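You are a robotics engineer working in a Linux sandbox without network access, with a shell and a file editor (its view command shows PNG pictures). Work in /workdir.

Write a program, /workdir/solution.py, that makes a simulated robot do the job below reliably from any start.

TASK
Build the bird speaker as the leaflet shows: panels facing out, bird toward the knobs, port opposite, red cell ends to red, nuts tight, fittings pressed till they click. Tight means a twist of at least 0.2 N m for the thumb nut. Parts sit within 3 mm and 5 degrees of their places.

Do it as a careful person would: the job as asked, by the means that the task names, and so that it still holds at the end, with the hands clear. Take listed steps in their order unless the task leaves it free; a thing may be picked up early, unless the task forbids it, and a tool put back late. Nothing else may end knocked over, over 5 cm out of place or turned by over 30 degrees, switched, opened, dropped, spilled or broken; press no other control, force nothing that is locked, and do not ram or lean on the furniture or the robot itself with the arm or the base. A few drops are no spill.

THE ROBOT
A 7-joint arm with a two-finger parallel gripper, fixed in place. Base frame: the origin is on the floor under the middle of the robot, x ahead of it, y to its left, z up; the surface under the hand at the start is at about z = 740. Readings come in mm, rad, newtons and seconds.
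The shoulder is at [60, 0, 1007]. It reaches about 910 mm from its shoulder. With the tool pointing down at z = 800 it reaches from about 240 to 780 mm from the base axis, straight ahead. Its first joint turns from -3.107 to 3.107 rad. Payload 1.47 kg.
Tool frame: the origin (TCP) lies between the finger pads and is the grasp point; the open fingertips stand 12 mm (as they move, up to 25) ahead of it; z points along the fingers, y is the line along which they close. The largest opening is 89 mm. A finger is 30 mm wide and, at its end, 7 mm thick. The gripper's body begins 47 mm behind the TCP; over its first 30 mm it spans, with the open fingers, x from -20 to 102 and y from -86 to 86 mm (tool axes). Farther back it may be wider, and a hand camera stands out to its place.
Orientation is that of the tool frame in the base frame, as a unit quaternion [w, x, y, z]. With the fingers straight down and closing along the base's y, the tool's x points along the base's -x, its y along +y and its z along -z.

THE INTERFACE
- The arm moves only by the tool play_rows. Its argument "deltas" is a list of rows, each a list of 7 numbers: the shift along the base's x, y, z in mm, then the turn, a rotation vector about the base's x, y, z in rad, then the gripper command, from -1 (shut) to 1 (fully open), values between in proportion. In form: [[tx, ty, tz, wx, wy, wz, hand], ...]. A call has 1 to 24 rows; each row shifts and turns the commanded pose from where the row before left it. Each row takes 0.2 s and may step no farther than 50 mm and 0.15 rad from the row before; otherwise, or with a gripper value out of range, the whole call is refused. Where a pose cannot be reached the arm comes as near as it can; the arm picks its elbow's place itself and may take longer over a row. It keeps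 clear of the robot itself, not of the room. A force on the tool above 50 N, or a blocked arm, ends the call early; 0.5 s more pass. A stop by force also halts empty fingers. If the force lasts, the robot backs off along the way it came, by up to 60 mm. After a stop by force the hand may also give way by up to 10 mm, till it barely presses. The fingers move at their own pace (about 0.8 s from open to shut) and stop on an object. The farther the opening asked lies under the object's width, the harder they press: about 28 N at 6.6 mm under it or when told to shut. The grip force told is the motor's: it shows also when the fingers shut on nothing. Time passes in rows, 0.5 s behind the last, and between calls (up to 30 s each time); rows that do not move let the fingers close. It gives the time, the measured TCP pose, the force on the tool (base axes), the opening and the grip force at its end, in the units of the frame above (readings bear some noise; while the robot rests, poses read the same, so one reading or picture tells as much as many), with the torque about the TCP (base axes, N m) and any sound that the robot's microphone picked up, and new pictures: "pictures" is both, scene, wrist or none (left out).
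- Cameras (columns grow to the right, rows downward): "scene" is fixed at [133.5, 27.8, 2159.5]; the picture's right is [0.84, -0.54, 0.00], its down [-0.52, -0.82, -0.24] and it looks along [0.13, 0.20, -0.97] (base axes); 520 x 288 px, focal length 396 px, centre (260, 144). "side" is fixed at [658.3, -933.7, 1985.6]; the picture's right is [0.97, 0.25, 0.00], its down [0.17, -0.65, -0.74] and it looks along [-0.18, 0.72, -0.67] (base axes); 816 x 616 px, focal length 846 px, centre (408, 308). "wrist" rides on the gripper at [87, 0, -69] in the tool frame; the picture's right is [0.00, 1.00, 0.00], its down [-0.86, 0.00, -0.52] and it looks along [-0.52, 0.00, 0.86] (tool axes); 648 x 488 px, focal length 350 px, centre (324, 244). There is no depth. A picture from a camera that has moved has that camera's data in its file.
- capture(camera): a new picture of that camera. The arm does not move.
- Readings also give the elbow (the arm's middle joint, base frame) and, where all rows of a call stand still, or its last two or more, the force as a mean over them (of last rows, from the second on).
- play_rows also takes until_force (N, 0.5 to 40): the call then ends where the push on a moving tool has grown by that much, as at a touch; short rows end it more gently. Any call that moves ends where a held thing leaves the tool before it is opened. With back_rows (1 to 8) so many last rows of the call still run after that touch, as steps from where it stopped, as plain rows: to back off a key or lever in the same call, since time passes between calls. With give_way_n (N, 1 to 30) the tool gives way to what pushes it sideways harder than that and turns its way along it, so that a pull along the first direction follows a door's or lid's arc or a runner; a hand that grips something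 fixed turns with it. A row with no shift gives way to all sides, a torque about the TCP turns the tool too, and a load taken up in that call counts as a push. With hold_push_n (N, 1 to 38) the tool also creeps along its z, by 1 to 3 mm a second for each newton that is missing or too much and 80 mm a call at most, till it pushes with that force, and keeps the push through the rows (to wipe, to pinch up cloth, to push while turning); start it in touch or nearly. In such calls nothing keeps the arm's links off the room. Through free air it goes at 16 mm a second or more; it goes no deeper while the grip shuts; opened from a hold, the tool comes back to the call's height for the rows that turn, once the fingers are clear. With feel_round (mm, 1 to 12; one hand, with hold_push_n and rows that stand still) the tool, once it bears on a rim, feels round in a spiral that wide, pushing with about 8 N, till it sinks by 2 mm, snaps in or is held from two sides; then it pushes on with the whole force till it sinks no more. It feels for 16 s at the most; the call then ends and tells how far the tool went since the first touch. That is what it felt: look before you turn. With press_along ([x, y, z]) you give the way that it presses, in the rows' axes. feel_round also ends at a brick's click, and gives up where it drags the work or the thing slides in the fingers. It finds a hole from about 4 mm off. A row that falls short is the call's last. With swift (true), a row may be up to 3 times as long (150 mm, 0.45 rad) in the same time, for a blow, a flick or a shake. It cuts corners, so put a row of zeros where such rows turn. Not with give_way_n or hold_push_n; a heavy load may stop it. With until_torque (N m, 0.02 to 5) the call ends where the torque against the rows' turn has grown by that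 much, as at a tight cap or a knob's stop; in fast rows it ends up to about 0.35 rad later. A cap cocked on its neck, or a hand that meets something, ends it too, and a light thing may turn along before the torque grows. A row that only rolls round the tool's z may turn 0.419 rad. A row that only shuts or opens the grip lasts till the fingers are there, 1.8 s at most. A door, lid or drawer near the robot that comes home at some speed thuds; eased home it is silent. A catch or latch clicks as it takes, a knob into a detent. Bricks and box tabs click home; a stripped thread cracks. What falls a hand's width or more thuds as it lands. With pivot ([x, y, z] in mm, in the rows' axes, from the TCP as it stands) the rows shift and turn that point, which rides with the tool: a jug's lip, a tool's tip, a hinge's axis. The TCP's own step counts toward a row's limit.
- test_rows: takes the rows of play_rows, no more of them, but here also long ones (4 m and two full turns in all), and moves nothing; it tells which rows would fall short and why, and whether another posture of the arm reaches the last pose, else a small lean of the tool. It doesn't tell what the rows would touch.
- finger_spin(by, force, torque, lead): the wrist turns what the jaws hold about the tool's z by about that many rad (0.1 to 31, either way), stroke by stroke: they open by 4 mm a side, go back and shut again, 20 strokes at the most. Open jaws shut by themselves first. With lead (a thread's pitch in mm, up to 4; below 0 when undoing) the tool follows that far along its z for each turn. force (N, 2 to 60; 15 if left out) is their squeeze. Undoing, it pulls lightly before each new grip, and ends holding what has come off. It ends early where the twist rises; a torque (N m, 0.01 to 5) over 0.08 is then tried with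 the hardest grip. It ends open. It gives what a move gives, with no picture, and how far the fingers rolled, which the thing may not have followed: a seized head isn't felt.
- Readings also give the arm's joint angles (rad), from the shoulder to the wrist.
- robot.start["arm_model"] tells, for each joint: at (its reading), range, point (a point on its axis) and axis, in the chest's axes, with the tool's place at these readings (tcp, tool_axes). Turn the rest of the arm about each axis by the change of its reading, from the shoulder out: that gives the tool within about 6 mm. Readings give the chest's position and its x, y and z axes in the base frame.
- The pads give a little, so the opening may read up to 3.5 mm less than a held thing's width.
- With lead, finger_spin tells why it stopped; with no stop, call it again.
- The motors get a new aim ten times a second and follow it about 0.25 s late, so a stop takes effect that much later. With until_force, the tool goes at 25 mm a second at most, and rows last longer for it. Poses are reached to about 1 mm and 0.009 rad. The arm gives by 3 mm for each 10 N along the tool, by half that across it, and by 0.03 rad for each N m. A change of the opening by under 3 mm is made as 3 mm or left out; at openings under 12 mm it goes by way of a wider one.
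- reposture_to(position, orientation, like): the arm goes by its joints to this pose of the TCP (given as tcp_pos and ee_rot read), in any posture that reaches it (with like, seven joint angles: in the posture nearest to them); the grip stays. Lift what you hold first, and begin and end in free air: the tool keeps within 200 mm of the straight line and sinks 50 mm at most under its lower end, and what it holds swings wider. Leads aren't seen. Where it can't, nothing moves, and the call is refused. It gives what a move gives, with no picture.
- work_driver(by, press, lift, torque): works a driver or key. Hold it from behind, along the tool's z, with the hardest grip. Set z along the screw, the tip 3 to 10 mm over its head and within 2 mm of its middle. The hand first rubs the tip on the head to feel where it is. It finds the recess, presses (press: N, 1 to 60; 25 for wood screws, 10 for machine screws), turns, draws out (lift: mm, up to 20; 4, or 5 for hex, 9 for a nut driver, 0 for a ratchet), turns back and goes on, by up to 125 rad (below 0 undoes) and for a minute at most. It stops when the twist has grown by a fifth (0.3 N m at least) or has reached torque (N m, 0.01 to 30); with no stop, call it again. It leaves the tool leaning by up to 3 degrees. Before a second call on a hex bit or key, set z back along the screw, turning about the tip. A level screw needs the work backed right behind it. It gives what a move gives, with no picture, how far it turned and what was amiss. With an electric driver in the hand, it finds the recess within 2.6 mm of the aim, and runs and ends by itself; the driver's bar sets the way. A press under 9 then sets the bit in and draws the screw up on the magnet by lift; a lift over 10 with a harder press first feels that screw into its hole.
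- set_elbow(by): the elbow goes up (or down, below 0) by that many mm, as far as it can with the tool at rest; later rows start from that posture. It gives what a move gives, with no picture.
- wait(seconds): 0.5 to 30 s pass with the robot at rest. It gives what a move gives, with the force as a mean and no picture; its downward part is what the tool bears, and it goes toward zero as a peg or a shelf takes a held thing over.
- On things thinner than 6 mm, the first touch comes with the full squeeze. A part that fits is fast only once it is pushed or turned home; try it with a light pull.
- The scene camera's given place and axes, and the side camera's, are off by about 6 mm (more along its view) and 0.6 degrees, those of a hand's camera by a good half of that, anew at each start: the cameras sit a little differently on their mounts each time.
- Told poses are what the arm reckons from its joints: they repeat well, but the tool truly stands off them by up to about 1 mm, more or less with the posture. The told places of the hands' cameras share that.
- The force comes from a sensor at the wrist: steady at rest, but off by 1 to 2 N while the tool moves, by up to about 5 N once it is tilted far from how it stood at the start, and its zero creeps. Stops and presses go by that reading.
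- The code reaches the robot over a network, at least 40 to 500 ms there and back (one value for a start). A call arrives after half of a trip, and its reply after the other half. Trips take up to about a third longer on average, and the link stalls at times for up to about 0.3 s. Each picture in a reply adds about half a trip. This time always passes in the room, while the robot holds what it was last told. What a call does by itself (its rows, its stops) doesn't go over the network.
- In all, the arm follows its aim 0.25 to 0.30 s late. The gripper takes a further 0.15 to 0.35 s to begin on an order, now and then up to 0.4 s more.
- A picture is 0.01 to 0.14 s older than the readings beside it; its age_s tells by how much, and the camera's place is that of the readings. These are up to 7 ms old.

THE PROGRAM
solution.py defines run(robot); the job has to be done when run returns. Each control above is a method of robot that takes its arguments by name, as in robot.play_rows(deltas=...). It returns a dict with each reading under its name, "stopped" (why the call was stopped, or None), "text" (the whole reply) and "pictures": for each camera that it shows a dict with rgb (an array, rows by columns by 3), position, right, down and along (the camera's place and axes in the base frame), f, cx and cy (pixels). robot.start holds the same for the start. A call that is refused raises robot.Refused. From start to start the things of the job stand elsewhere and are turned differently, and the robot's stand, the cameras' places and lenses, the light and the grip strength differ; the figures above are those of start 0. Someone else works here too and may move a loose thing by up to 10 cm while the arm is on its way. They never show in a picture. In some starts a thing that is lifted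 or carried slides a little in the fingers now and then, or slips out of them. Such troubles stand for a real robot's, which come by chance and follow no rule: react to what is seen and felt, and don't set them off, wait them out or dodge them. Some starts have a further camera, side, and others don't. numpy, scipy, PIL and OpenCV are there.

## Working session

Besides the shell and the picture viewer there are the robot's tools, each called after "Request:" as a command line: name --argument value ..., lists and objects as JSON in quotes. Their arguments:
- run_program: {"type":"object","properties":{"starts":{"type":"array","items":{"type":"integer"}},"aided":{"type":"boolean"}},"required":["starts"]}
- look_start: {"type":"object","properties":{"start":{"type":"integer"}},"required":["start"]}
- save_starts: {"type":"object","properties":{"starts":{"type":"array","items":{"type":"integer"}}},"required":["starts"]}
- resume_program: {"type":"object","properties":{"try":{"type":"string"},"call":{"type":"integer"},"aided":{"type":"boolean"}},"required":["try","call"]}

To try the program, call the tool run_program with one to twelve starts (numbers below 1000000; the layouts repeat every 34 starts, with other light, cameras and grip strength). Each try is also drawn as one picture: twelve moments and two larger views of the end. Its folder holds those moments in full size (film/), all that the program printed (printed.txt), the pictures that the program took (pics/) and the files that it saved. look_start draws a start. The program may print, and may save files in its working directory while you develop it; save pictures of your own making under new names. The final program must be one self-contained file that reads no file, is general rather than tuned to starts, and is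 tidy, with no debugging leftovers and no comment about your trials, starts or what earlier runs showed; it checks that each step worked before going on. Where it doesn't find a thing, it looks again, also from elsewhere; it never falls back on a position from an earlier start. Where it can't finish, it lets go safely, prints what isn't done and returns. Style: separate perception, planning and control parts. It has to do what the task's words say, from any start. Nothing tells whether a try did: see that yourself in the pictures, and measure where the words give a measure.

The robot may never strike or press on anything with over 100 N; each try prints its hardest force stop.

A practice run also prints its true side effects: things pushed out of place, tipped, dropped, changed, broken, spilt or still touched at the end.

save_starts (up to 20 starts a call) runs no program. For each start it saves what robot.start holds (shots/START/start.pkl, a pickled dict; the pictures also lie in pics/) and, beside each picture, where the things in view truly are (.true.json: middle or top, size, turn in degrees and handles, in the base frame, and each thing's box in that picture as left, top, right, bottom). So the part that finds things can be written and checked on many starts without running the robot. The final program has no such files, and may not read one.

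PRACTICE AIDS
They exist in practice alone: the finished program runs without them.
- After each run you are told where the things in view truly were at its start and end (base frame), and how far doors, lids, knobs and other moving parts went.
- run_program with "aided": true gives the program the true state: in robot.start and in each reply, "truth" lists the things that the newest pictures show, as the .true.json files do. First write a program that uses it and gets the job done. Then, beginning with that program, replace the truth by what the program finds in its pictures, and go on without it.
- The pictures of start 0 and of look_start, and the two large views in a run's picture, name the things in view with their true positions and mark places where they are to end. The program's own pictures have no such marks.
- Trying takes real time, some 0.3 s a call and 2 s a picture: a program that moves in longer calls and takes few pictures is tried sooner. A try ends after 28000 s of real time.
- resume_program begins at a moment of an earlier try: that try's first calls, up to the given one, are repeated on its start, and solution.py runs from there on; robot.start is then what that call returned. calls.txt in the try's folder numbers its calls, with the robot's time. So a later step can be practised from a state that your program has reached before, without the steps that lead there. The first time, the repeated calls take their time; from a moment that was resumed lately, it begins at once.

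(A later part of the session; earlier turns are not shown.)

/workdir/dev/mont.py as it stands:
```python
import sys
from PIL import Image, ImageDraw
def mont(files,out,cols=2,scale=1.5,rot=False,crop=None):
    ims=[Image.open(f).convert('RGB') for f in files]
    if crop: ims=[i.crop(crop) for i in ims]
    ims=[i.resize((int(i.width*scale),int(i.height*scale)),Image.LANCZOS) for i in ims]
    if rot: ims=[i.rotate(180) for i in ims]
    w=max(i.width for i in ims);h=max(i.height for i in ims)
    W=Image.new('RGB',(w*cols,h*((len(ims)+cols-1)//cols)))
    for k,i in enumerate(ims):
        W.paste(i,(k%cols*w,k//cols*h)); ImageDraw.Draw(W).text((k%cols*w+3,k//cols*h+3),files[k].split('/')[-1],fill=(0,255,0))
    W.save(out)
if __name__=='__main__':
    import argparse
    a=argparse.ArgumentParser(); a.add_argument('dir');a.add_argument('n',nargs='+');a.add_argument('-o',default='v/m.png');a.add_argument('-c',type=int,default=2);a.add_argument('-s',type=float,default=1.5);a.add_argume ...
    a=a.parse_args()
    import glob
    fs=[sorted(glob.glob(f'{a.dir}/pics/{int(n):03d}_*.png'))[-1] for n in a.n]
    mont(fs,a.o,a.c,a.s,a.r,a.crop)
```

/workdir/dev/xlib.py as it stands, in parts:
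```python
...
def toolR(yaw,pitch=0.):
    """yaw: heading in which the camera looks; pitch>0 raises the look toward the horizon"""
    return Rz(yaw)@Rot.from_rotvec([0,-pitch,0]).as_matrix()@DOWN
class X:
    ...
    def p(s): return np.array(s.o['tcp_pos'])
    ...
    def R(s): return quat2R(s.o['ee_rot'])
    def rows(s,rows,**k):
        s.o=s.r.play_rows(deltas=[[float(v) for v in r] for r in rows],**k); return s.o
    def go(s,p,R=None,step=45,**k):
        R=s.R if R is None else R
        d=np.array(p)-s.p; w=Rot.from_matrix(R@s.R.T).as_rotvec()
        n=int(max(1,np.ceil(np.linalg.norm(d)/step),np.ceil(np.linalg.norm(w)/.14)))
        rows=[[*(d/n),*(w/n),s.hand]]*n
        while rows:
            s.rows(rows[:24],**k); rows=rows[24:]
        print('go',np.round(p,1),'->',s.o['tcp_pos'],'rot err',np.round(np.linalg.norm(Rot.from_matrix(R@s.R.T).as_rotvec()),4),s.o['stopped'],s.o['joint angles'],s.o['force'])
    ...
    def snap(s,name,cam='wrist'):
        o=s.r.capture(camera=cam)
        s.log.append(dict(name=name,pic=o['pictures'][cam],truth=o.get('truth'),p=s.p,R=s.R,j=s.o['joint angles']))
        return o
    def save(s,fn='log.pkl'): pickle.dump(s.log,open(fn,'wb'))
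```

View /workdir/v/m1.png

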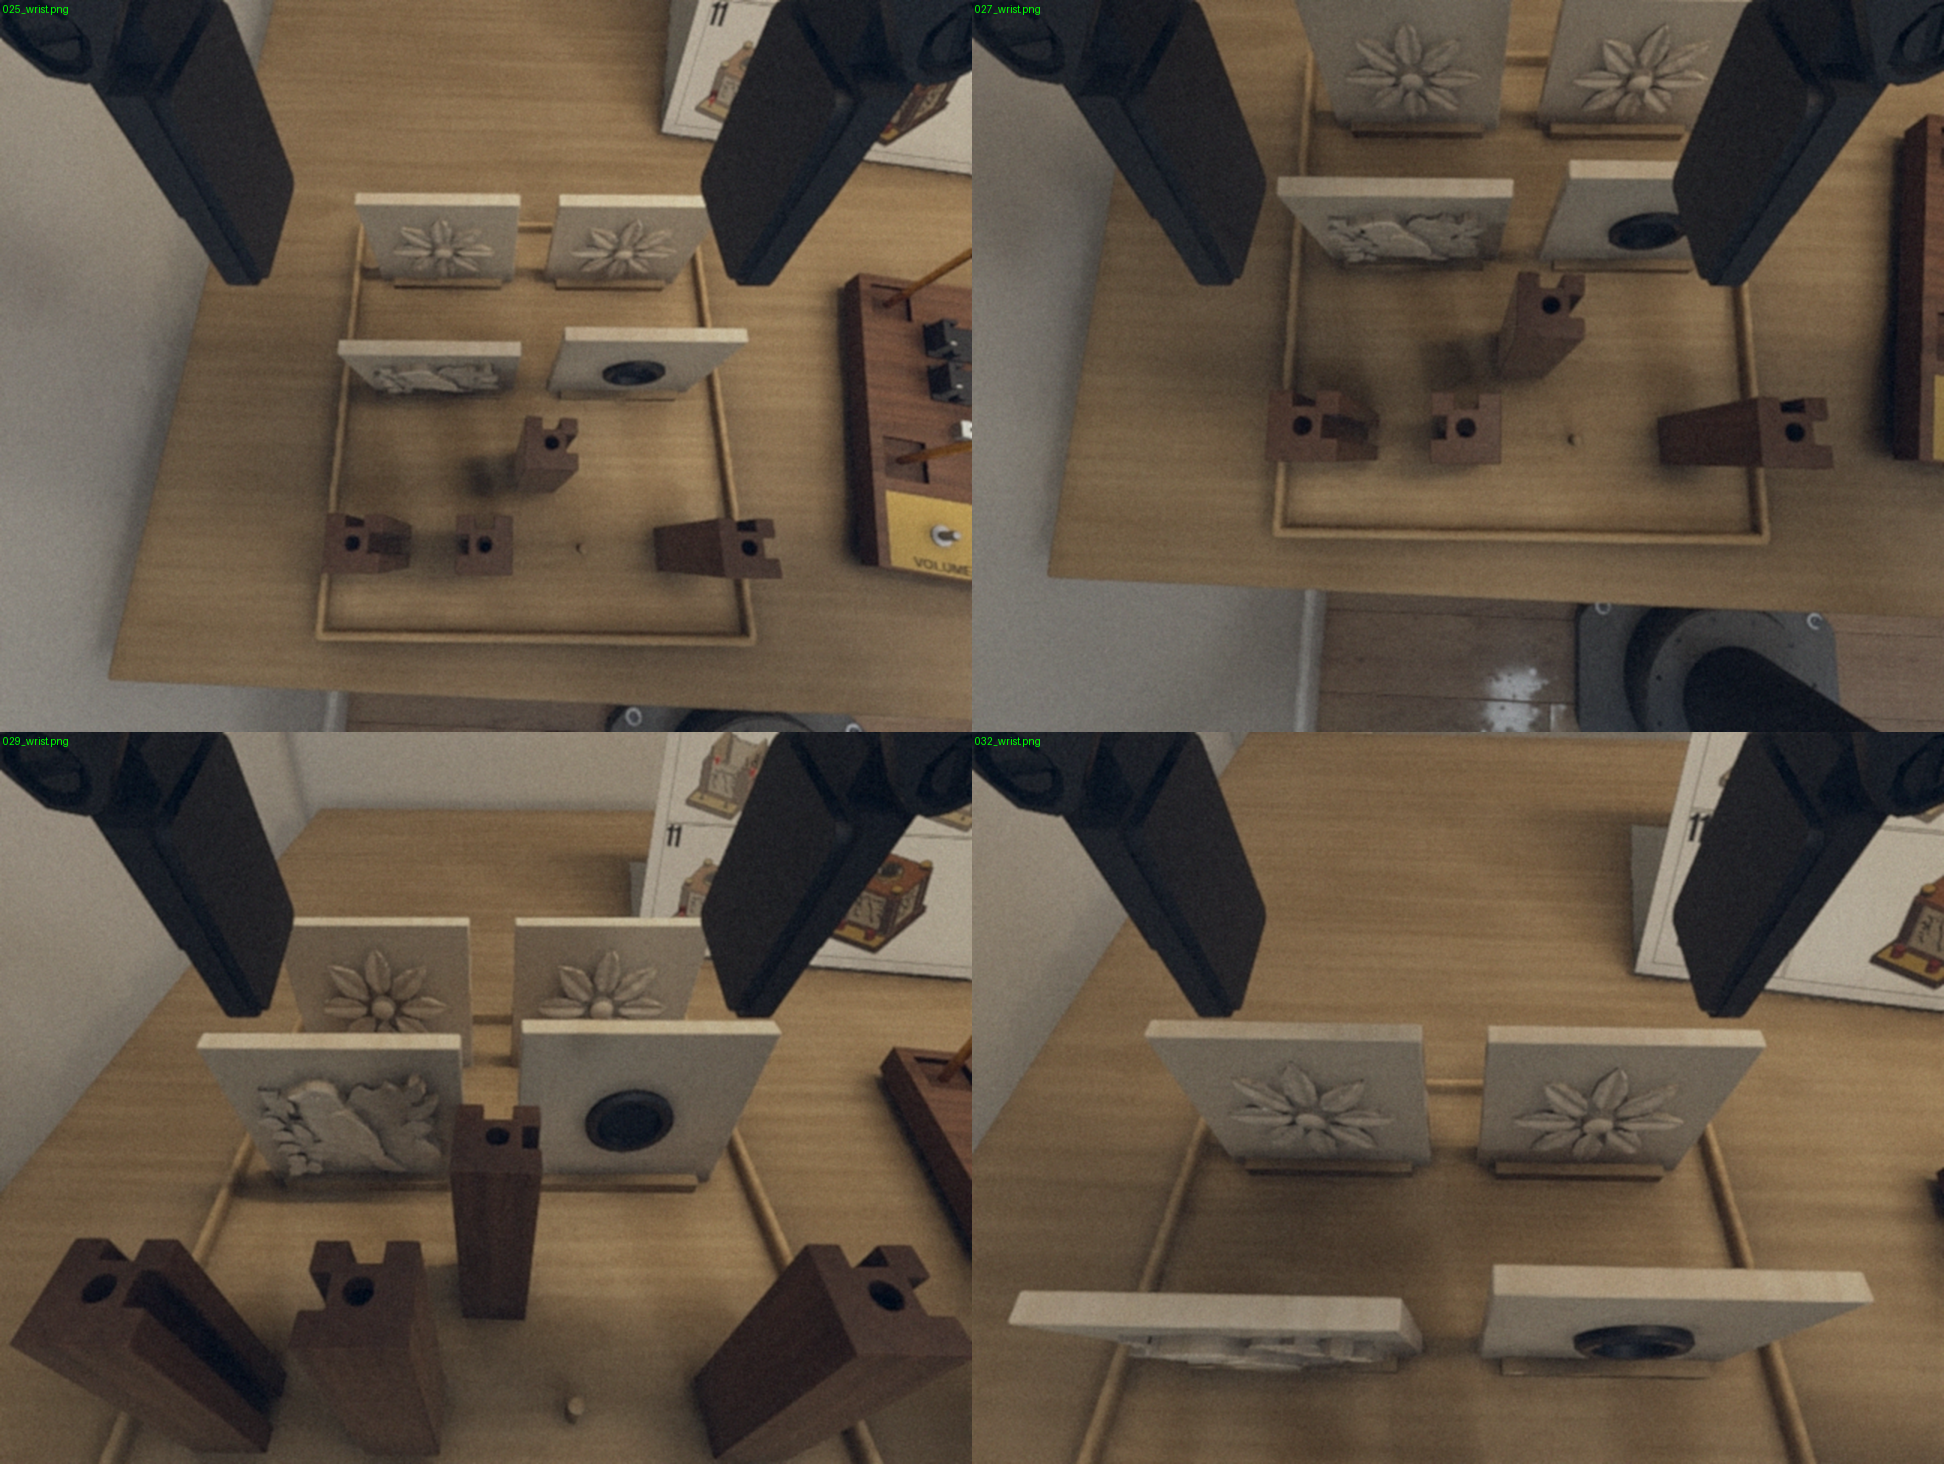

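View /workdir/v/m2.png

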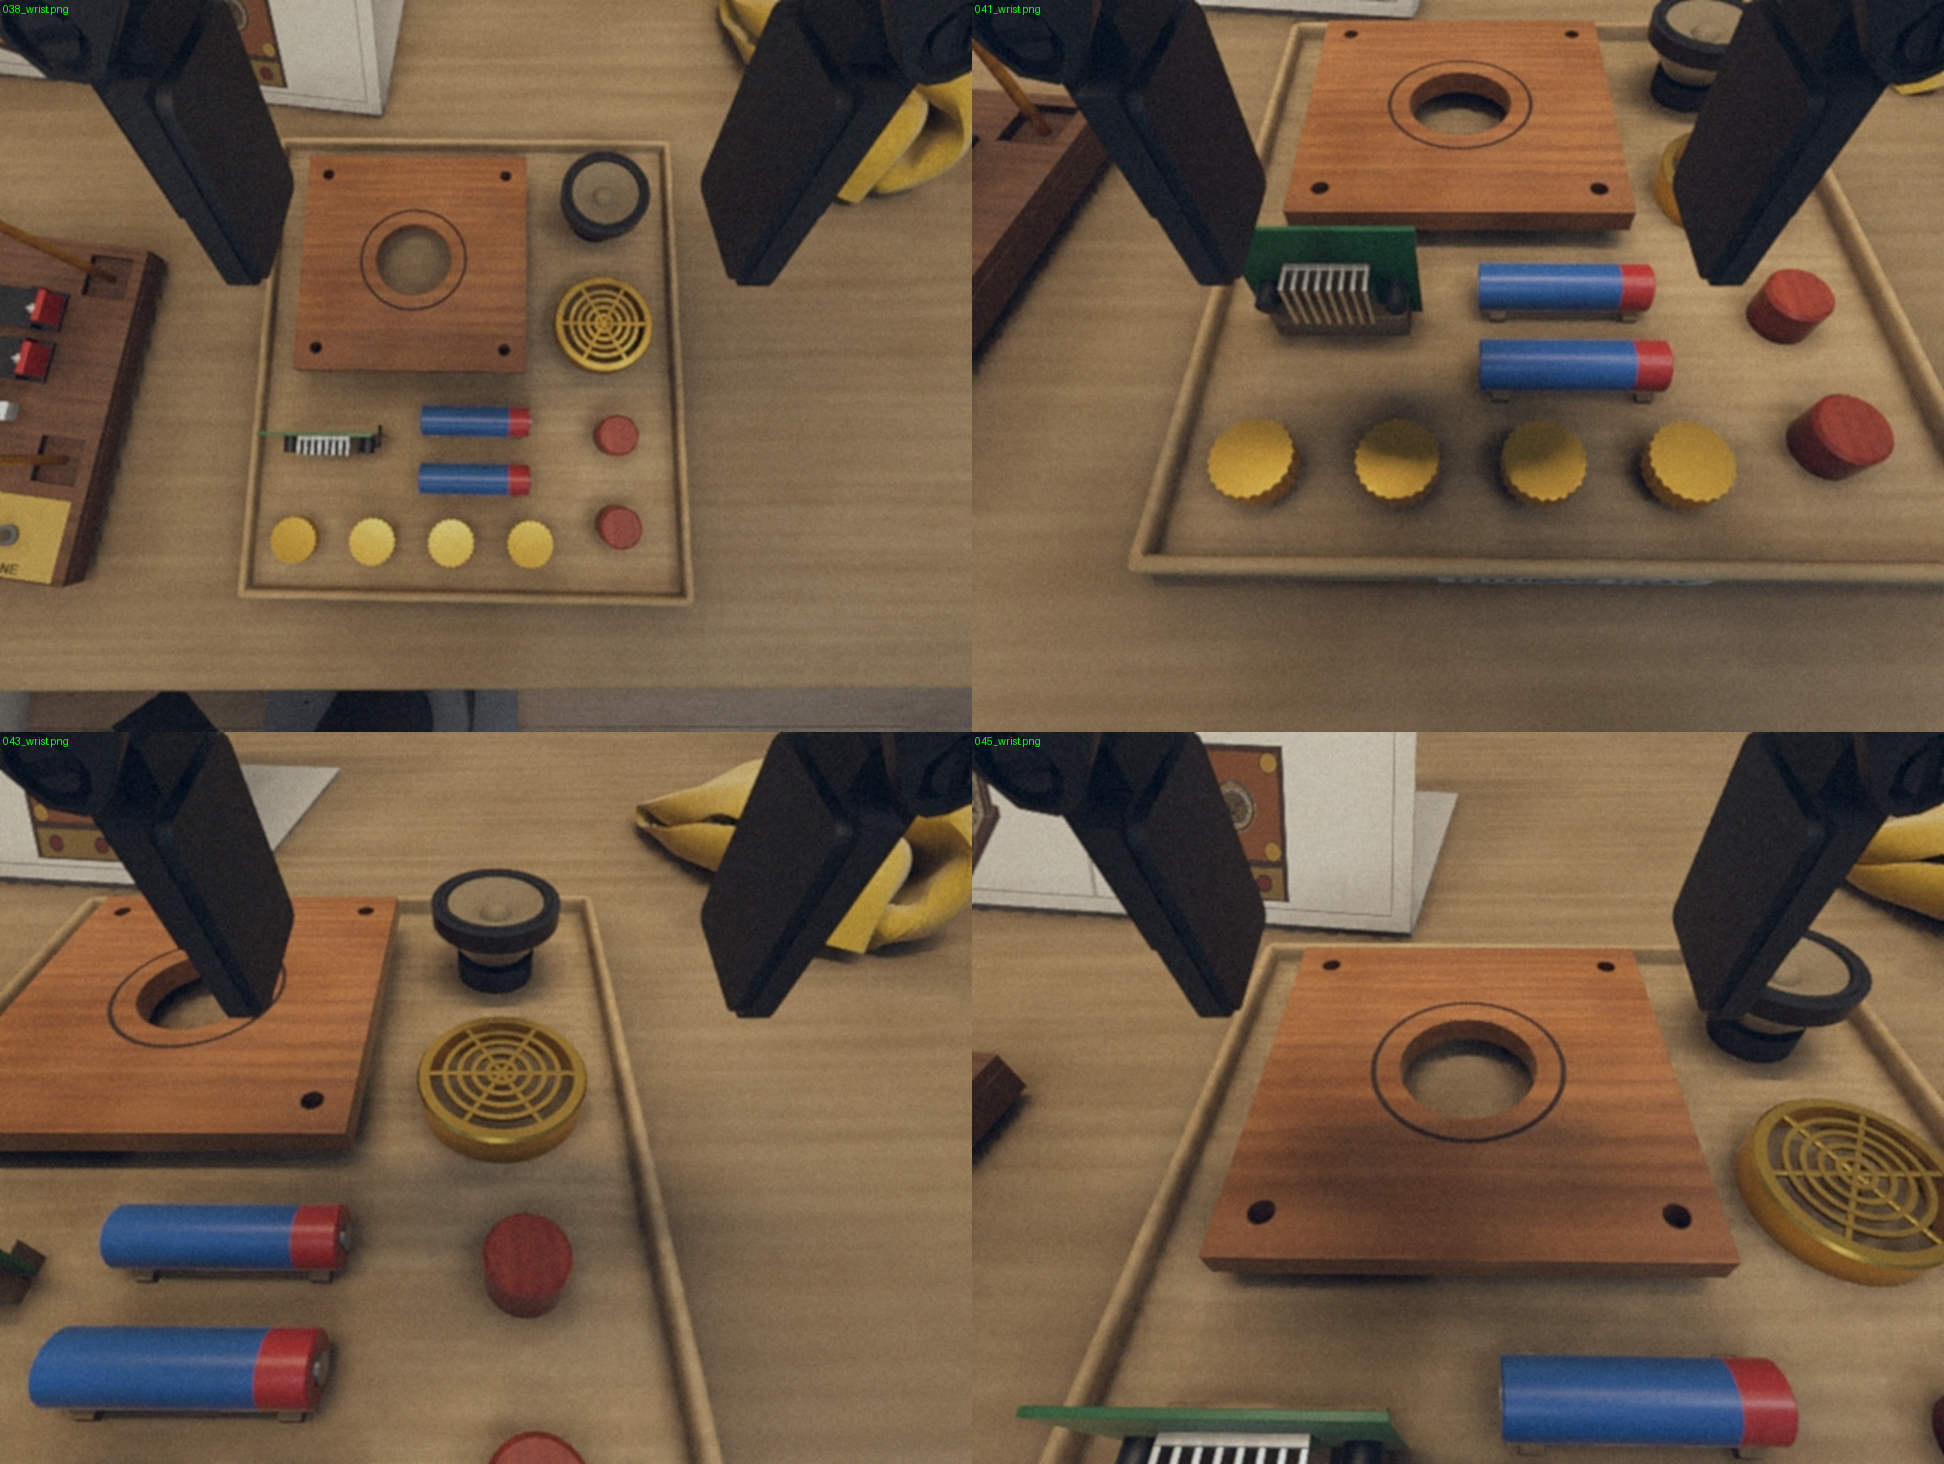

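```bash
cd /workdir; python3 - <<'E'
import json,numpy as np
for s in range(20):
    T={}
    for c in ['scene','side','wrist']:
        d=json.load(open(f'shots/{s}/pics/000_{c}.true.json'))
        for t in d['things']: T[(t['name'],tuple(t['centre']))]=t
    T=list(T.values())
    def g(n): return [t for t in T if t['name']==n]
    def rel(t,o):
        a=np.radians(o['yaw']);d=np.array(t['centre'][:2])-o['centre'][:2]
        return [round(d[0]*np.cos(a)+d[1]*np.sin(a)),round(-d[0]*np.sin(a)+d[1]*np.cos(a)),round((t['yaw']-o['yaw']+180)%360-180)]
    o=g('port panel')[0]
    print(s,'C',[rel(t,o) for n in('corner post','bird panel','rosette panel') for t in g(n)],'PL',rel(g('speaker plinth')[0],o),'TB',rel(g('top board')[0],o), 'maxr',round(max(np.hypot(t['centre'][0]-60,t['centre'][1]) for t in T)))
    o=g('top board')[0]
    print('    F',[(n[:3],rel(t,o)) for n in('small loudspeaker','brass grille','amplifier card','battery cell','wooden knob') for t in g(n)], len(T))
E
```

```text
0 C [[-150, -106, 0], [-96, -48, -109], [-9, -49, 149], [30, -105, 0], [-120, -6, 0], [-121, 84, 0], [-1, 84, 0]] PL [227, -4, -152] TB [509, 65, -7] maxr 703
    F [('sma', [115, 38, 0]), ('bra', [117, -36, 0]), ('amp', [-42, -113, 0]), ('bat', [41, -97, 0]), ('bat', [41, -131, 0]), ('woo', [124, -103, 0])] 16
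1 C [[-151, -104, 0], [-91, -105, 90], [-59, -57, -2], [30, -105, 0], [-120, -4, 0], [-119, 86, 0], [1, 84, 0]] PL [236, -29, -10] TB [494, 42, -3] maxr 735
    F [('sma', [115, 37, 0]), ('bra', [117, -38, 0]), ('amp', [-43, -112, 0]), ('bat', [40, -97, 0]), ('bat', [40, -132, 0]), ('woo', [123, -105, 0])] 16
2 C [[-150, -104, 0], [-90, -105, 90], [-31, -105, 90], [29, -105, 0], [-120, -4, 0], [-119, 85, 0], [1, 84, 0]] PL [275, 11, -13] TB [535, 35, -4] maxr 840
    F [('sma', [116, 36, 0]), ('bra', [117, -38, 0]), ('amp', [-44, -113, 0]), ('bat', [40, -98, -1]), ('bat', [39, -132, -1]), ('woo', [122, -106, 0])] 16
3 C [[-150, -104, 0], [-133, -43, 25], [-55, -54, 43], [30, -105, 0], [-120, -4, 0], [-119, 85, 0], [0, 85, 0]] PL [238, -36, 137] TB [509, 32, 1] maxr 736
    F [('sma', [115, 37, 0]), ('bra', [117, -37, 0]), ('amp', [-43, -113, 0]), ('bat', [40, -98, 0]), ('bat', [40, -132, 0]), ('woo', [123, -105, 0])] 16
4 C [[-151, -105, 0], [-139, -46, 156], [-30, -105, 90], [30, -105, 0], [-121, -5, 0], [-120, 85, 0], [-1, 84, 0]] PL [235, -27, -55] TB [500, 46, -5] maxr 808
    F [('sma', [115, 38, 0]), ('bra', [117, -37, 0]), ('amp', [-43, -113, 0]), ('bat', [40, -97, 0]), ('bat', [41, -131, 0]), ('woo', [123, -104, 0])] 16
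5 C [[-150, -105, 0], [-59, -57, -178], [-115, -58, -116], [30, -104, 0], [-120, -6, 0], [-121, 84, 0], [-1, 84, 0]] PL [226, 57, -8] TB [467, 92, 1] maxr 818
    F [('sma', [115, 36, 0]), ('bra', [117, -38, 0]), ('amp', [-43, -112, 0]), ('bat', [39, -98, -1]), ('bat', [39, -132, -1]), ('woo', [122, -106, 0])] 16
6 C [[-151, -103, 0], [-47, 51, -105], [-68, -56, 161], [29, -105, 0], [-120, -4, 0], [-119, 85, 0], [0, 84, 0]] PL [260, 30, -156] TB [510, 112, -3] maxr 788
    F [('sma', [115, 37, 0]), ('bra', [116, -38, 0]), ('amp', [-43, -112, 0]), ('bat', [39, -98, 0]), ('bat', [39, -132, 0]), ('woo', [122, -105, 0])] 16
7 C [[-149, -106, 0], [-21, -71, -82], [-71, -61, -142], [31, -105, 0], [-119, -6, 0], [-120, 84, 0], [0, 85, 0]] PL [240, -1, 106] TB [508, 48, 8] maxr 833
    F [('sma', [115, 36, 0]), ('bra', [117, -37, 0]), ('amp', [-43, -112, 0]), ('bat', [39, -97, 0]), ('bat', [39, -132, 0]), ('woo', [122, -105, 0])] 16
8 C [[-150, -104, 0], [-134, -43, 11], [-63, -49, 93], [30, -105, 0], [-120, -5, 0], [-119, 85, 0], [1, 84, 0]] PL [226, -21, -115] TB [503, 23, -8] maxr 750
    F [('sma', [115, 38, 0]), ('bra', [117, -35, 0]), ('amp', [-42, -113, 0]), ('bat', [40, -97, 0]), ('bat', [41, -131, 0]), ('woo', [123, -104, 0])] 16
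9 C [[-150, -106, 0], [-90, -105, 90], [-100, -47, 83], [30, -105, 0], [-120, -6, 0], [-120, 84, 0], [0, 83, 0]] PL [244, 23, -99] TB [499, 24, 3] maxr 737
    F [('sma', [115, 37, 0]), ('bra', [117, -36, 0]), ('amp', [-43, -112, 0]), ('bat', [40, -97, 0]), ('bat', [41, -132, 0]), ('woo', [123, -104, 0])] 16
10 C [[-150, -105, 0], [-89, -105, 90], [-21, -51, -103], [31, -105, 0], [-119, -6, 0], [-121, 84, 0], [0, 85, 0]] PL [245, -15, -68] TB [518, 69, 0] maxr 802
    F [('sma', [114, 37, 0]), ('bra', [117, -37, 0]), ('amp', [-43, -113, 0]), ('bat', [40, -98, 0]), ('bat', [40, -132, 0]), ('woo', [123, -105, 0])] 16
11 C [[-152, -104, 0], [-40, -50, -64], [-31, -104, 90], [28, -105, 0], [-120, -4, 0], [-120, 85, 0], [0, 85, 0]] PL [214, 18, 6] TB [470, 23, 7] maxr 748
    F [('sma', [115, 36, 0]), ('bra', [117, -37, 0]), ('amp', [-42, -114, 0]), ('bat', [40, -98, 0]), ('bat', [40, -132, 0]), ('woo', [124, -105, 0])] 16
12 C [[-150, -106, 0], [-90, -106, 90], [-17, -45, -173], [30, -105, 0], [-120, -6, 0], [-121, 84, 0], [-1, 84, 0]] PL [238, -56, 177] TB [518, 6, -9] maxr 691
    F [('sma', [115, 36, 0]), ('bra', [117, -38, 0]), ('amp', [-44, -113, 0]), ('bat', [39, -98, -1]), ('bat', [39, -132, -1]), ('woo', [122, -107, 0])] 16
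13 C [[-150, -104, 0], [-91, -104, 90], [-78, -55, 4], [30, -105, 0], [-119, -4, 0], [-119, 86, 0], [1, 84, 0]] PL [222, 41, -180] TB [475, 81, 2] maxr 751
    F [('sma', [115, 36, 0]), ('bra', [116, -38, 0]), ('amp', [-44, -113, 0]), ('bat', [39, -98, -1]), ('bat', [39, -132, -1]), ('woo', [122, -107, 0])] 16
14 C [[-150, -106, 0], [-90, -106, 90], [-81, -52, -44], [31, -105, 0], [-120, -6, 0], [-120, 84, 0], [0, 85, 0]] PL [225, -21, 160] TB [453, 33, 3] maxr 800
    F [('sma', [115, 37, 0]), ('bra', [116, -38, 0]), ('amp', [-44, -112, 0]), ('bat', [39, -97, 0]), ('bat', [39, -132, 0]), ('woo', [122, -106, 0])] 16
15 C [[-150, -105, 0], [-137, 48, 167], [-70, -50, -3], [30, -105, 0], [-120, -4, 0], [-120, 85, 0], [0, 85, 0]] PL [226, -46, -16] TB [498, 34, 7] maxr 813
    F [('sma', [116, 36, 0]), ('bra', [117, -38, 0]), ('amp', [-43, -112, 0]), ('bat', [40, -98, 0]), ('bat', [39, -132, 0]), ('woo', [123, -106, 0])] 16
16 C [[-150, -106, 0], [-121, -62, -83], [-1, -47, -147], [30, -105, 0], [-120, -6, 0], [-121, 84, 0], [-1, 84, 0]] PL [225, 63, -100] TB [524, 83, -3] maxr 754
    F [('sma', [116, 36, 0]), ('bra', [118, -37, 0]), ('amp', [-44, -113, 0]), ('bat', [39, -98, 0]), ('bat', [39, -131, 0]), ('woo', [123, -106, 0])] 16
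17 C [[-151, -105, 0], [-133, -54, 152], [-30, -105, 90], [29, -106, 0], [-120, -4, 0], [-119, 85, 0], [0, 85, 0]] PL [199, -59, -20] TB [459, 19, -2] maxr 775
    F [('sma', [115, 36, 0]), ('bra', [117, -37, 0]), ('amp', [-43, -112, 0]), ('bat', [40, -98, 0]), ('bat', [39, -132, 0]), ('woo', [123, -105, 0])] 16
18 C [[-150, -105, 0], [-141, -47, 125], [-30, -105, 90], [30, -105, 0], [-120, -4, 0], [-120, 85, 0], [0, 85, 0]] PL [222, 25, 173] TB [499, 51, 7] maxr 813
    F [('sma', [116, 36, 0]), ('bra', [117, -38, 0]), ('amp', [-44, -113, 0]), ('bat', [40, -98, 0]), ('bat', [39, -132, 0]), ('woo', [122, -106, 0])] 16
19 C [[-150, -106, 0], [-130, -42, -4], [-16, -60, -2], [30, -106, 0], [-120, -6, 0], [-120, 84, 0], [1, 84, 0]] PL [231, 34, -164] TB [510, 52, 0] maxr 691
    F [('sma', [115, 37, 0]), ('bra', [117, -37, 0]), ('amp', [-43, -112, 0]), ('bat', [40, -98, 0]), ('bat', [39, -132, 0]), ('woo', [123, -105, 0])] 16
```

```bash
cd /workdir; cat > dev/e2.py <<'E'
def run(robot):
    x=X(robot)
    cp=x.p.copy(); cR=x.R.copy()
    def rel(d,w=(0,0,0),n=1,extra=0,**k):
        nonlocal cp,cR
        p0=x.p
        d=np.array(d,float);w=np.array(w,float)
        x.rows([[*(d/n),*(w/n),x.hand]]*n+[[0]*6+[x.hand]]*extra,**k)
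        cp=cp+d; cR=Rot.from_rotvec(w).as_matrix()@cR
        print('d',d,'moved',np.round(x.p-p0,1),'cum err',np.round(x.p-cp,1),np.round(Rot.from_matrix(x.R@cR.T).as_rotvec()*1000,1),x.o['t'],x.o['force'],x.o['joint angles'],x.o['width'])
    rel([0,0,0]);rel([0,0,0])
    rel([100,-100,0],[0,0,-1.5],n=12)
    rel([0,0,0]);rel([0,0,0],extra=5)
    for d in ([1,0,0],[1,0,0],[-1,0,0],[-1,0,0],[0,.5,0],[0,.5,0],[0,-.5,0],[0,0,-.3],[0,0,-.3],[0,0,-5],[0,0,-5],[0,0,-5],[0,0,5],[0,0,5],[0,0,5]): rel(d)
    rel([0,0,0],[.005,0,0]);rel([0,0,0],[.005,0,0]);rel([0,0,0],[-.005,0,0]);rel([0,0,0],[0,0,.005]);rel([0,0,0],[0,0,-.005])
    for k in range(3):
        rel([80,0,0],n=2);rel([-80,0,0],n=2)
    for k in range(2):
        rel([0,0,-60],n=6);rel([0,0,60],n=6)
    print(x.o['text'])
    # gripper shape
    for yaw,h in ((-100,1),(-100,-1),(-190,-1),(-190,0),(-190,1)):
        x.hand=h
        x.go([280,120,960],toolR(np.radians(yaw))); x.rows([[0]*6+[h]]); print(x.o['width'],x.o['grip_force'])
        x.snap('g','side'); x.snap('g')
    for h in (.8,.6,.4,.2,0,-.2,-.4,-.6,-.7,-.8,-.9,-1,-.9,-.8,-.6,0):
        x.rows([[0]*6+[h]]); print(h,x.o['width'],x.o['grip_force'],x.o['t'])
    print(robot.test_rows(deltas=[[500,0,0,0,0,0,1]]))
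    print(robot.test_rows(deltas=[[0,0,0,0,0,3.,1]]))
    x.save()
E
cat dev/xlib.py dev/e2.py > solution.py
```

```text
(no output)
```

Request:
run_program --starts '[1]'

```text
start 1: the program ran to its end; ended at 98 s after 73 calls; force stops 0; side effects: none; picture: runs/003_start1/film.png
truly, at the start (base frame, mm): speaker plinth middle [237.0, 409.0, 809.0], turned -53.0 degrees; corner post middle [-97.0, 618.0, 796.0], turned -43.0 degrees; corner post middle [-54.0, 576.0, 796.0], turned 47.0 degrees; corner post middle [2.0, 589.0, 796.0], turned -45.0 degrees; corner post middle [34.0, 494.0, 796.0], turned -43.0 degrees; bird panel middle [-7.0, 670.0, 793.0], turned -43.0 degrees; port panel middle [84.0, 591.0, 793.0], turned -43.0 degrees; rosette panel middle [55.0, 735.0, 793.0], turned -43.0 degrees; rosette panel middle [142.0, 652.0, 793.0], turned -43.0 degrees; top board middle [474.0, 285.0, 761.0], turned -46.0 degrees; small loudspeaker middle [581.0, 228.0, 764.0], turned -46.0 degrees; brass grille middle [528.0, 175.0, 752.0], turned -46.0 degrees; amplifier card middle [363.0, 238.0, 771.0], turned -46.0 degrees; battery cell middle [432.0, 189.0, 755.0], turned -46.0 degrees; wooden knob middle [484.0, 124.0, 754.0], turned -46.0 degrees; battery cell middle [407.0, 165.0, 755.0], turned -46.0 degrees
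truly, at the end (base frame, mm): speaker plinth middle [237.0, 409.0, 809.0], turned -53.0 degrees; corner post middle [-97.0, 618.0, 796.0], turned -43.0 degrees; corner post middle [-54.0, 576.0, 796.0], turned 47.0 degrees; corner post middle [2.0, 589.0, 796.0], turned -45.0 degrees; corner post middle [34.0, 494.0, 796.0], turned -43.0 degrees; bird panel middle [-7.0, 670.0, 793.0], turned -43.0 degrees; port panel middle [84.0, 591.0, 793.0], turned -43.0 degrees; rosette panel middle [55.0, 735.0, 793.0], turned -43.0 degrees; rosette panel middle [142.0, 652.0, 793.0], turned -43.0 degrees; top board middle [474.0, 285.0, 761.0], turned -46.0 degrees; small loudspeaker middle [581.0, 228.0, 764.0], turned -46.0 degrees; brass grille middle [528.0, 175.0, 752.0], turned -46.0 degrees; amplifier card middle [363.0, 238.0, 771.0], turned -46.0 degrees; battery cell middle [432.0, 189.0, 755.0], turned -46.0 degrees; wooden knob middle [484.0, 124.0, 754.0], turned -46.0 degrees; battery cell middle [407.0, 165.0, 755.0], turned -46.0 degrees
1.117, -0.468, 0.028, 2.461, 0.012, 1.15, -0.503] 88.8
d [ 0.  0. 60.] moved [-0.1 -0.3 60.1] cum err [-0.3  0.2 -0.1] [-2.4 -1.2 -1.5] 48.0 [0.0, 0.2, -0.2] [1.108, -0.494, 0.033, 2.307, 0.014, 1.328, -0.504] 88.8
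d [  0.   0. -60.] moved [  0.8   0.  -59.5] cum err [0.5 0.2 0.4] [-2.4 -1.2 -1.5] 50.1 [-0.3, 0.0, 0.2] [1.133, -0.468, 0.012, 2.459, 0.003, 1.152, -0.497] 88.8
d [ 0.  0. 60.] moved [ 0.1  0.6 59.6] cum err [0.6 0.8 0. ] [-2.4 -1.2 -1.5] 52.2 [0.0, 0.1, -0.1] [1.124, -0.49, 0.019, 2.304, 0.007, 1.328, -0.501] 88.8
t: 52.2
tcp_pos: [198.2, 305.6, 1036.0]
ee_rot: [0.001, 0.682, 0.731, 0.0]
force: [0.0, 0.1, -0.1]
moment: [-0.01, -0.01, 0.0]
width: 88.8
grip_force: 0.0
joint angles: [1.124, -0.49, 0.019, 2.304, 0.007, 1.328, -0.501]
elbow: [19.9, -82.1, 1290.0]
joints allow a turn about the tool's z of: [4.014, -3.665]
chest position: [0.1, -0.1, 1007.0]
chest axes: [[1.0, 0.0, 0.0], [0.0, 1.0, 0.0], [0.0, 0.0, 1.0]]
go [280 120 960] -> [279.1, 119.2, 959.5] rot err 0.0043 None [0.848, -0.843, -0.293, 2.712, -0.223, 1.257, -0.679] [-0.1, 0.3, -0.3]
88.8 0.0
go [280 120 960] -> [280.6, 120.5, 960.9] rot err 0.0026 None [0.85, -0.834, -0.291, 2.704, -0.223, 1.258, -0.677] [0.2, -0.1, -0.4]
0.0 17.8
go [280 120 960] -> [279.5, 120.1, 959.3] rot err 0.0042 None [0.447, -0.803, 0.045, 2.716, 0.033, 1.23, 0.646] [0.2, -0.1, -0.2]
0.0 18.0
go [280 120 960] -> [279.5, 120.2, 960.5] rot err 0.002 None [0.449, -0.803, 0.045, 2.712, 0.033, 1.234, 0.644] [0.1, 0.1, -0.2]
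43.9 0.0
go [280 120 960] -> [280.8, 119.9, 959.6] rot err 0.002 None [0.447, -0.799, 0.044, 2.714, 0.031, 1.227, 0.642] [0.1, 0.2, -0.3]
88.8 0.0
0.8 80.0 0.2 75.0
0.6 70.8 0.0 76.5
0.4 61.9 0.1 78.0
0.2 52.8 0.0 79.6
0 43.9 0.0 81.1
-0.2 36.0 0.0 82.6
-0.4 26.8 0.2 84.1
-0.6 18.0 0.1 85.9
-0.7 12.8 0.0 87.4
-0.8 7.9 0.0 88.7
-0.9 9.2 1.1 90.4
-1 0.0 22.6 91.7
-0.9 4.0 0.1 93.2
-0.8 7.9 0.0 94.5
-0.6 18.0 0.2 95.9
0 44.9 0.0 97.6
{'stopped': None, 'text': 'would fall short: row 1 (row 1: the arm is stretched; short by 37.0 mm and 0.0 rad; no clear posture reaches the last pose from here; it does with the tool turned by [0.297, -0.436, 0.0] rad about the base axes)', 'would fall short': 'row 1 (row 1: the arm is stretched; short by 37.0 mm and 0.0 rad; no clear posture reaches the last pose from here; it does with the tool turned by [0.297, -0.436, 0.0] rad about the base axes)', 'pictures': {}}
{'stopped': None, 'text': 'every row is in reach', 'every row is in reach': '', 'pictures': {}}
```

```bash
cd /workdir; cat runs/003_start1/printed.txt | head -75; ls runs/003_start1/pics
```

```text
d [0. 0. 0.] moved [0. 0. 0.] cum err [0. 0. 0.] [0. 0. 0.] 1.0 [-0.1, 0.0, -0.3] [1.47, -0.248, 0.01, 2.1, -0.002, 1.288, -1.662] 88.8
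d [0. 0. 0.] moved [0. 0. 0.] cum err [0. 0. 0.] [0. 0. 0.] 2.1 [0.0, 0.1, -0.1] [1.47, -0.248, 0.01, 2.1, -0.002, 1.288, -1.662] 88.8
d [ 100. -100.    0.] moved [  99.9 -100.2   -0.6] cum err [-0.1 -0.2 -0.6] [2.5 1.7 2.7] 5.4 [-0.2, 0.2, 0.0] [1.129, -0.494, 0.014, 2.307, 0.007, 1.33, -0.504] 88.8
d [0. 0. 0.] moved [-0.1  0.4  0.2] cum err [-0.2  0.2 -0.4] [1.2 0.2 4.2] 6.6 [-0.2, 0.1, 0.2] [1.129, -0.494, 0.014, 2.307, 0.007, 1.33, -0.506] 88.8
d [0. 0. 0.] moved [0. 0. 0.] cum err [-0.2  0.2 -0.4] [1.2 0.2 4.2] 8.7 [-0.1, 0.3, 0.1] [1.129, -0.494, 0.014, 2.307, 0.007, 1.33, -0.506] 88.8
d [1. 0. 0.] moved [ 0.  -0.1  0. ] cum err [-1.2  0.1 -0.4] [1.2 0.2 4.2] 9.7 [-0.1, 0.3, 0.3] [1.129, -0.494, 0.014, 2.307, 0.007, 1.33, -0.506] 88.8
d [1. 0. 0.] moved [ 1.7  0.5 -0.2] cum err [-0.5  0.6 -0.6] [1.2 0.2 4.2] 10.8 [-0.1, -0.2, 0.0] [1.127, -0.49, 0.012, 2.304, 0.005, 1.33, -0.508] 88.8
d [-1.  0.  0.] moved [-0.2  0.  -0.1] cum err [ 0.3  0.6 -0.7] [1.2 0.2 4.2] 12.0 [-0.3, -0.2, -0.2] [1.127, -0.49, 0.012, 2.304, 0.005, 1.33, -0.508] 88.8
d [-1.  0.  0.] moved [-1.5 -0.6  0.2] cum err [-0.2  0.  -0.5] [1.2 0.2 4.2] 13.1 [-0.2, 0.0, -0.1] [1.129, -0.494, 0.016, 2.307, 0.007, 1.33, -0.506] 88.8
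d [0.  0.5 0. ] moved [0.1 0.  0.1] cum err [-0.1 -0.5 -0.4] [1.2 0.2 4.2] 14.2 [-0.1, -0.1, -0.2] [1.129, -0.494, 0.014, 2.307, 0.007, 1.33, -0.506] 88.8
d [0.  0.5 0. ] moved [-0.6  1.4  0. ] cum err [-0.7  0.4 -0.4] [1.2 0.2 4.2] 15.2 [0.0, 0.1, -0.1] [1.129, -0.49, 0.017, 2.304, 0.007, 1.33, -0.504] 88.8
d [ 0.  -0.5  0. ] moved [ 0.  -0.1 -0.1] cum err [-0.7  0.8 -0.5] [1.2 0.2 4.2] 16.4 [0.0, 0.2, -0.1] [1.129, -0.49, 0.017, 2.304, 0.007, 1.33, -0.504] 88.8
d [ 0.   0.  -0.3] moved [0. 0. 0.] cum err [-0.7  0.8 -0.2] [1.2 0.2 4.2] 17.5 [-0.1, 0.1, -0.2] [1.129, -0.49, 0.017, 2.304, 0.007, 1.33, -0.504] 88.8
d [ 0.   0.  -0.3] moved [0. 0. 0.] cum err [-0.7  0.8  0.1] [1.2 0.2 4.2] 18.6 [-0.1, 0.0, 0.0] [1.129, -0.49, 0.017, 2.304, 0.007, 1.33, -0.504] 88.8
d [ 0.  0. -5.] moved [-0.2  0.2 -5.2] cum err [-0.9  1.  -0.1] [1.2 0.2 4.2] 19.8 [0.0, 0.0, 0.2] [1.129, -0.49, 0.017, 2.318, 0.007, 1.314, -0.504] 88.8
d [ 0.  0. -5.] moved [ 0.2 -0.1 -5.1] cum err [-0.7  0.9 -0.2] [1.2 0.2 4.2] 20.9 [-0.1, -0.2, 0.0] [1.127, -0.489, 0.017, 2.332, 0.009, 1.3, -0.504] 88.8
d [ 0.  0. -5.] moved [-0.3 -0.6 -5.4] cum err [-1.   0.3 -0.6] [1.2 0.2 4.2] 22.1 [-0.1, -0.1, 0.2] [1.127, -0.49, 0.019, 2.349, 0.009, 1.285, -0.504] 88.8
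d [0. 0. 5.] moved [0.4 0.8 5.8] cum err [-0.6  1.1  0.2] [1.2 0.2 4.2] 23.2 [0.0, -0.2, -0.2] [1.126, -0.489, 0.019, 2.332, 0.009, 1.3, -0.504] 88.8
d [0. 0. 5.] moved [0.  0.  4.7] cum err [-0.6  1.1 -0.1] [1.2 0.2 4.2] 24.3 [-0.1, 0.0, 0.0] [1.126, -0.49, 0.019, 2.32, 0.009, 1.314, -0.506] 88.8
d [0. 0. 5.] moved [-0.1 -0.5  5.2] cum err [-0.7  0.6  0.1] [1.2 0.2 4.2] 25.4 [-0.1, 0.2, -0.1] [1.126, -0.492, 0.021, 2.306, 0.009, 1.33, -0.506] 88.8
d [0. 0. 0.] moved [ 0.   0.1 -0.3] cum err [-0.7  0.7 -0.2] [-3.8  0.2  4.2] 26.5 [0.1, 0.0, 0.0] [1.126, -0.49, 0.021, 2.306, 0.009, 1.33, -0.506] 88.8
d [0. 0. 0.] moved [ 0.  -0.1 -0.1] cum err [-0.7  0.6 -0.3] [-0.3 -2.3 -4.3] 27.6 [-0.1, 0.1, -0.2] [1.124, -0.499, 0.021, 2.313, 0.01, 1.321, -0.497] 88.8
d [0. 0. 0.] moved [0.  0.  0.2] cum err [-0.7  0.6 -0.1] [ 6.2 -3.7 -4.3] 28.7 [-0.2, 0.0, -0.2] [1.124, -0.499, 0.021, 2.313, 0.01, 1.321, -0.497] 88.8
d [0. 0. 0.] moved [0.1 0.1 0.1] cum err [-0.6  0.7  0. ] [-2.4 -1.2  0.5] 29.8 [0.1, 0.2, 0.1] [1.126, -0.49, 0.021, 2.304, 0.009, 1.33, -0.506] 88.8
d [0. 0. 0.] moved [-0.1  0.  -0.2] cum err [-0.7  0.7 -0.2] [-3.8  0.2  4.2] 31.1 [0.0, 0.1, 0.1] [1.126, -0.49, 0.021, 2.306, 0.009, 1.33, -0.506] 88.8
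d [80.  0.  0.] moved [79.9 -0.4 -0.5] cum err [-0.8  0.3 -0.7] [-2.4 -1.2 -1.5] 33.1 [0.0, 0.1, 0.0] [1.054, -0.356, -0.086, 2.197, -0.033, 1.299, -0.656] 88.8
d [-80.   0.   0.] moved [-78.7   0.1   0.7] cum err [0.5 0.4 0. ] [-2.4 -1.2 -2.9] 35.2 [-0.3, -0.1, -0.1] [1.131, -0.492, 0.014, 2.306, 0.003, 1.328, -0.497] 88.8
d [80.  0.  0.] moved [78.7  0.6  0. ] cum err [-0.8  1.   0. ] [-2.4 -1.2 -1.5] 37.3 [-0.2, -0.1, -0.3] [1.063, -0.354, -0.091, 2.194, -0.035, 1.3, -0.653] 88.8
d [-80.   0.   0.] moved [-78.3  -0.3  -0.1] cum err [ 0.9  0.7 -0.1] [-2.4 -1.2 -1.5] 39.5 [0.1, 0.1, -0.3] [1.108, -0.49, 0.031, 2.304, 0.012, 1.326, -0.508] 88.8
d [80.  0.  0.] moved [77.9 -0.3  0.7] cum err [-1.2  0.4  0.6] [-2.4 -1.2 -1.5] 41.6 [0.1, 0.0, 0.1] [1.04, -0.356, -0.072, 2.196, -0.03, 1.3, -0.66] 88.8
d [-80.   0.   0.] moved [-78.7   0.2  -0.9] cum err [ 0.1  0.6 -0.3] [-2.4 -1.2 -2.9] 43.7 [0.0, -0.2, -0.1] [1.124, -0.492, 0.019, 2.306, 0.007, 1.328, -0.499] 88.8
d [  0.   0. -60.] moved [ -0.3  -0.1 -59.9] cum err [-0.2  0.5 -0.2] [-2.4 -1.2 -1.5] 45.8 [-0.4, -0.1, 0.4] [1.117, -0.468, 0.028, 2.461, 0.012, 1.15, -0.503] 88.8
d [ 0.  0. 60.] moved [-0.1 -0.3 60.1] cum err [-0.3  0.2 -0.1] [-2.4 -1.2 -1.5] 48.0 [0.0, 0.2, -0.2] [1.108, -0.494, 0.033, 2.307, 0.014, 1.328, -0.504] 88.8
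d [  0.   0. -60.] moved [  0.8   0.  -59.5] cum err [0.5 0.2 0.4] [-2.4 -1.2 -1.5] 50.1 [-0.3, 0.0, 0.2] [1.133, -0.468, 0.012, 2.459, 0.003, 1.152, -0.497] 88.8
d [ 0.  0. 60.] moved [ 0.1  0.6 59.6] cum err [0.6 0.8 0. ] [-2.4 -1.2 -1.5] 52.2 [0.0, 0.1, -0.1] [1.124, -0.49, 0.019, 2.304, 0.007, 1.328, -0.501] 88.8
t: 52.2
tcp_pos: [198.2, 305.6, 1036.0]
ee_rot: [0.001, 0.682, 0.731, 0.0]
force: [0.0, 0.1, -0.1]
moment: [-0.01, -0.01, 0.0]
width: 88.8
grip_force: 0.0
joint angles: [1.124, -0.49, 0.019, 2.304, 0.007, 1.328, -0.501]
elbow: [19.9, -82.1, 1290.0]
joints allow a turn about the tool's z of: [4.014, -3.665]
chest position: [0.1, -0.1, 1007.0]
chest axes: [[1.0, 0.0, 0.0], [0.0, 1.0, 0.0], [0.0, 0.0, 1.0]]
go [280 120 960] -> [279.1, 119.2, 959.5] rot err 0.0043 None [0.848, -0.843, -0.293, 2.712, -0.223, 1.257, -0.679] [-0.1, 0.3, -0.3]
88.8 0.0
go [280 120 960] -> [280.6, 120.5, 960.9] rot err 0.0026 None [0.85, -0.834, -0.291, 2.704, -0.223, 1.258, -0.677] [0.2, -0.1, -0.4]
0.0 17.8
go [280 120 960] -> [279.5, 120.1, 959.3] rot err 0.0042 None [0.447, -0.803, 0.045, 2.716, 0.033, 1.23, 0.646] [0.2, -0.1, -0.2]
0.0 18.0
go [280 120 960] -> [279.5, 120.2, 960.5] rot err 0.002 None [0.449, -0.803, 0.045, 2.712, 0.033, 1.234, 0.644] [0.1, 0.1, -0.2]
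43.9 0.0
go [280 120 960] -> [280.8, 119.9, 959.6] rot err 0.002 None [0.447, -0.799, 0.044, 2.714, 0.031, 1.227, 0.642] [0.1, 0.2, -0.3]
88.8 0.0
0.8 80.0 0.2 75.0
0.6 70.8 0.0 76.5
0.4 61.9 0.1 78.0
0.2 52.8 0.0 79.6
0 43.9 0.0 81.1
-0.2 36.0 0.0 82.6
-0.4 26.8 0.2 84.1
-0.6 18.0 0.1 85.9
-0.7 12.8 0.0 87.4
-0.8 7.9 0.0 88.7
-0.9 9.2 1.1 90.4
-1 0.0 22.6 91.7
-0.9 4.0 0.1 93.2
-0.8 7.9 0.0 94.5
-0.6 18.0 0.2 95.9
0 44.9 0.0 97.6
{'stopped': None, 'text': 'would fall short: row 1 (row 1: the arm is stretched; short by 37.0 mm and 0.0 rad; no clear posture reaches the last pose from here; it does with the tool turned by [0.297, -0.436, 0.0] rad about the base axes)', 'would fall short': 'row 1 (row 1: the arm is stretched; short by 37.0 mm and 0.0 rad; no clear posture reaches the last pose from here; it does with the tool turned by [0.297, -0.436, 0.0] rad about the base axes)', 'pictures': {}}
{'stopped': None, 'text': 'every row is in reach', 'every row is in reach': '', 'pictures': {}}
000_scene.json
000_scene.png
000_side.json
000_side.png
000_wrist.json
000_wrist.png
047_side.json
047_side.png
048_wrist.json
048_wrist.png
052_side.json
052_side.png
053_wrist.json
053_wrist.png
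057_side.json
057_side.png
058_wrist.json
058_wrist.png
061_side.json
061_side.png
063_wrist.json
063_wrist.png
066_side.json
066_side.png
067_wrist.json
067_wrist.png
```

```bash
cd /workdir; python3 dev/mont.py runs/003_start1 47 52 57 61 66 -c 3 -s 1.5 --crop 180 60 620 560 -o v/m1.png; python3 dev/mont.py runs/003_start1 58 63 67 -c 3 -s 1 -o v/m2.png
```

```text
(no output)
```

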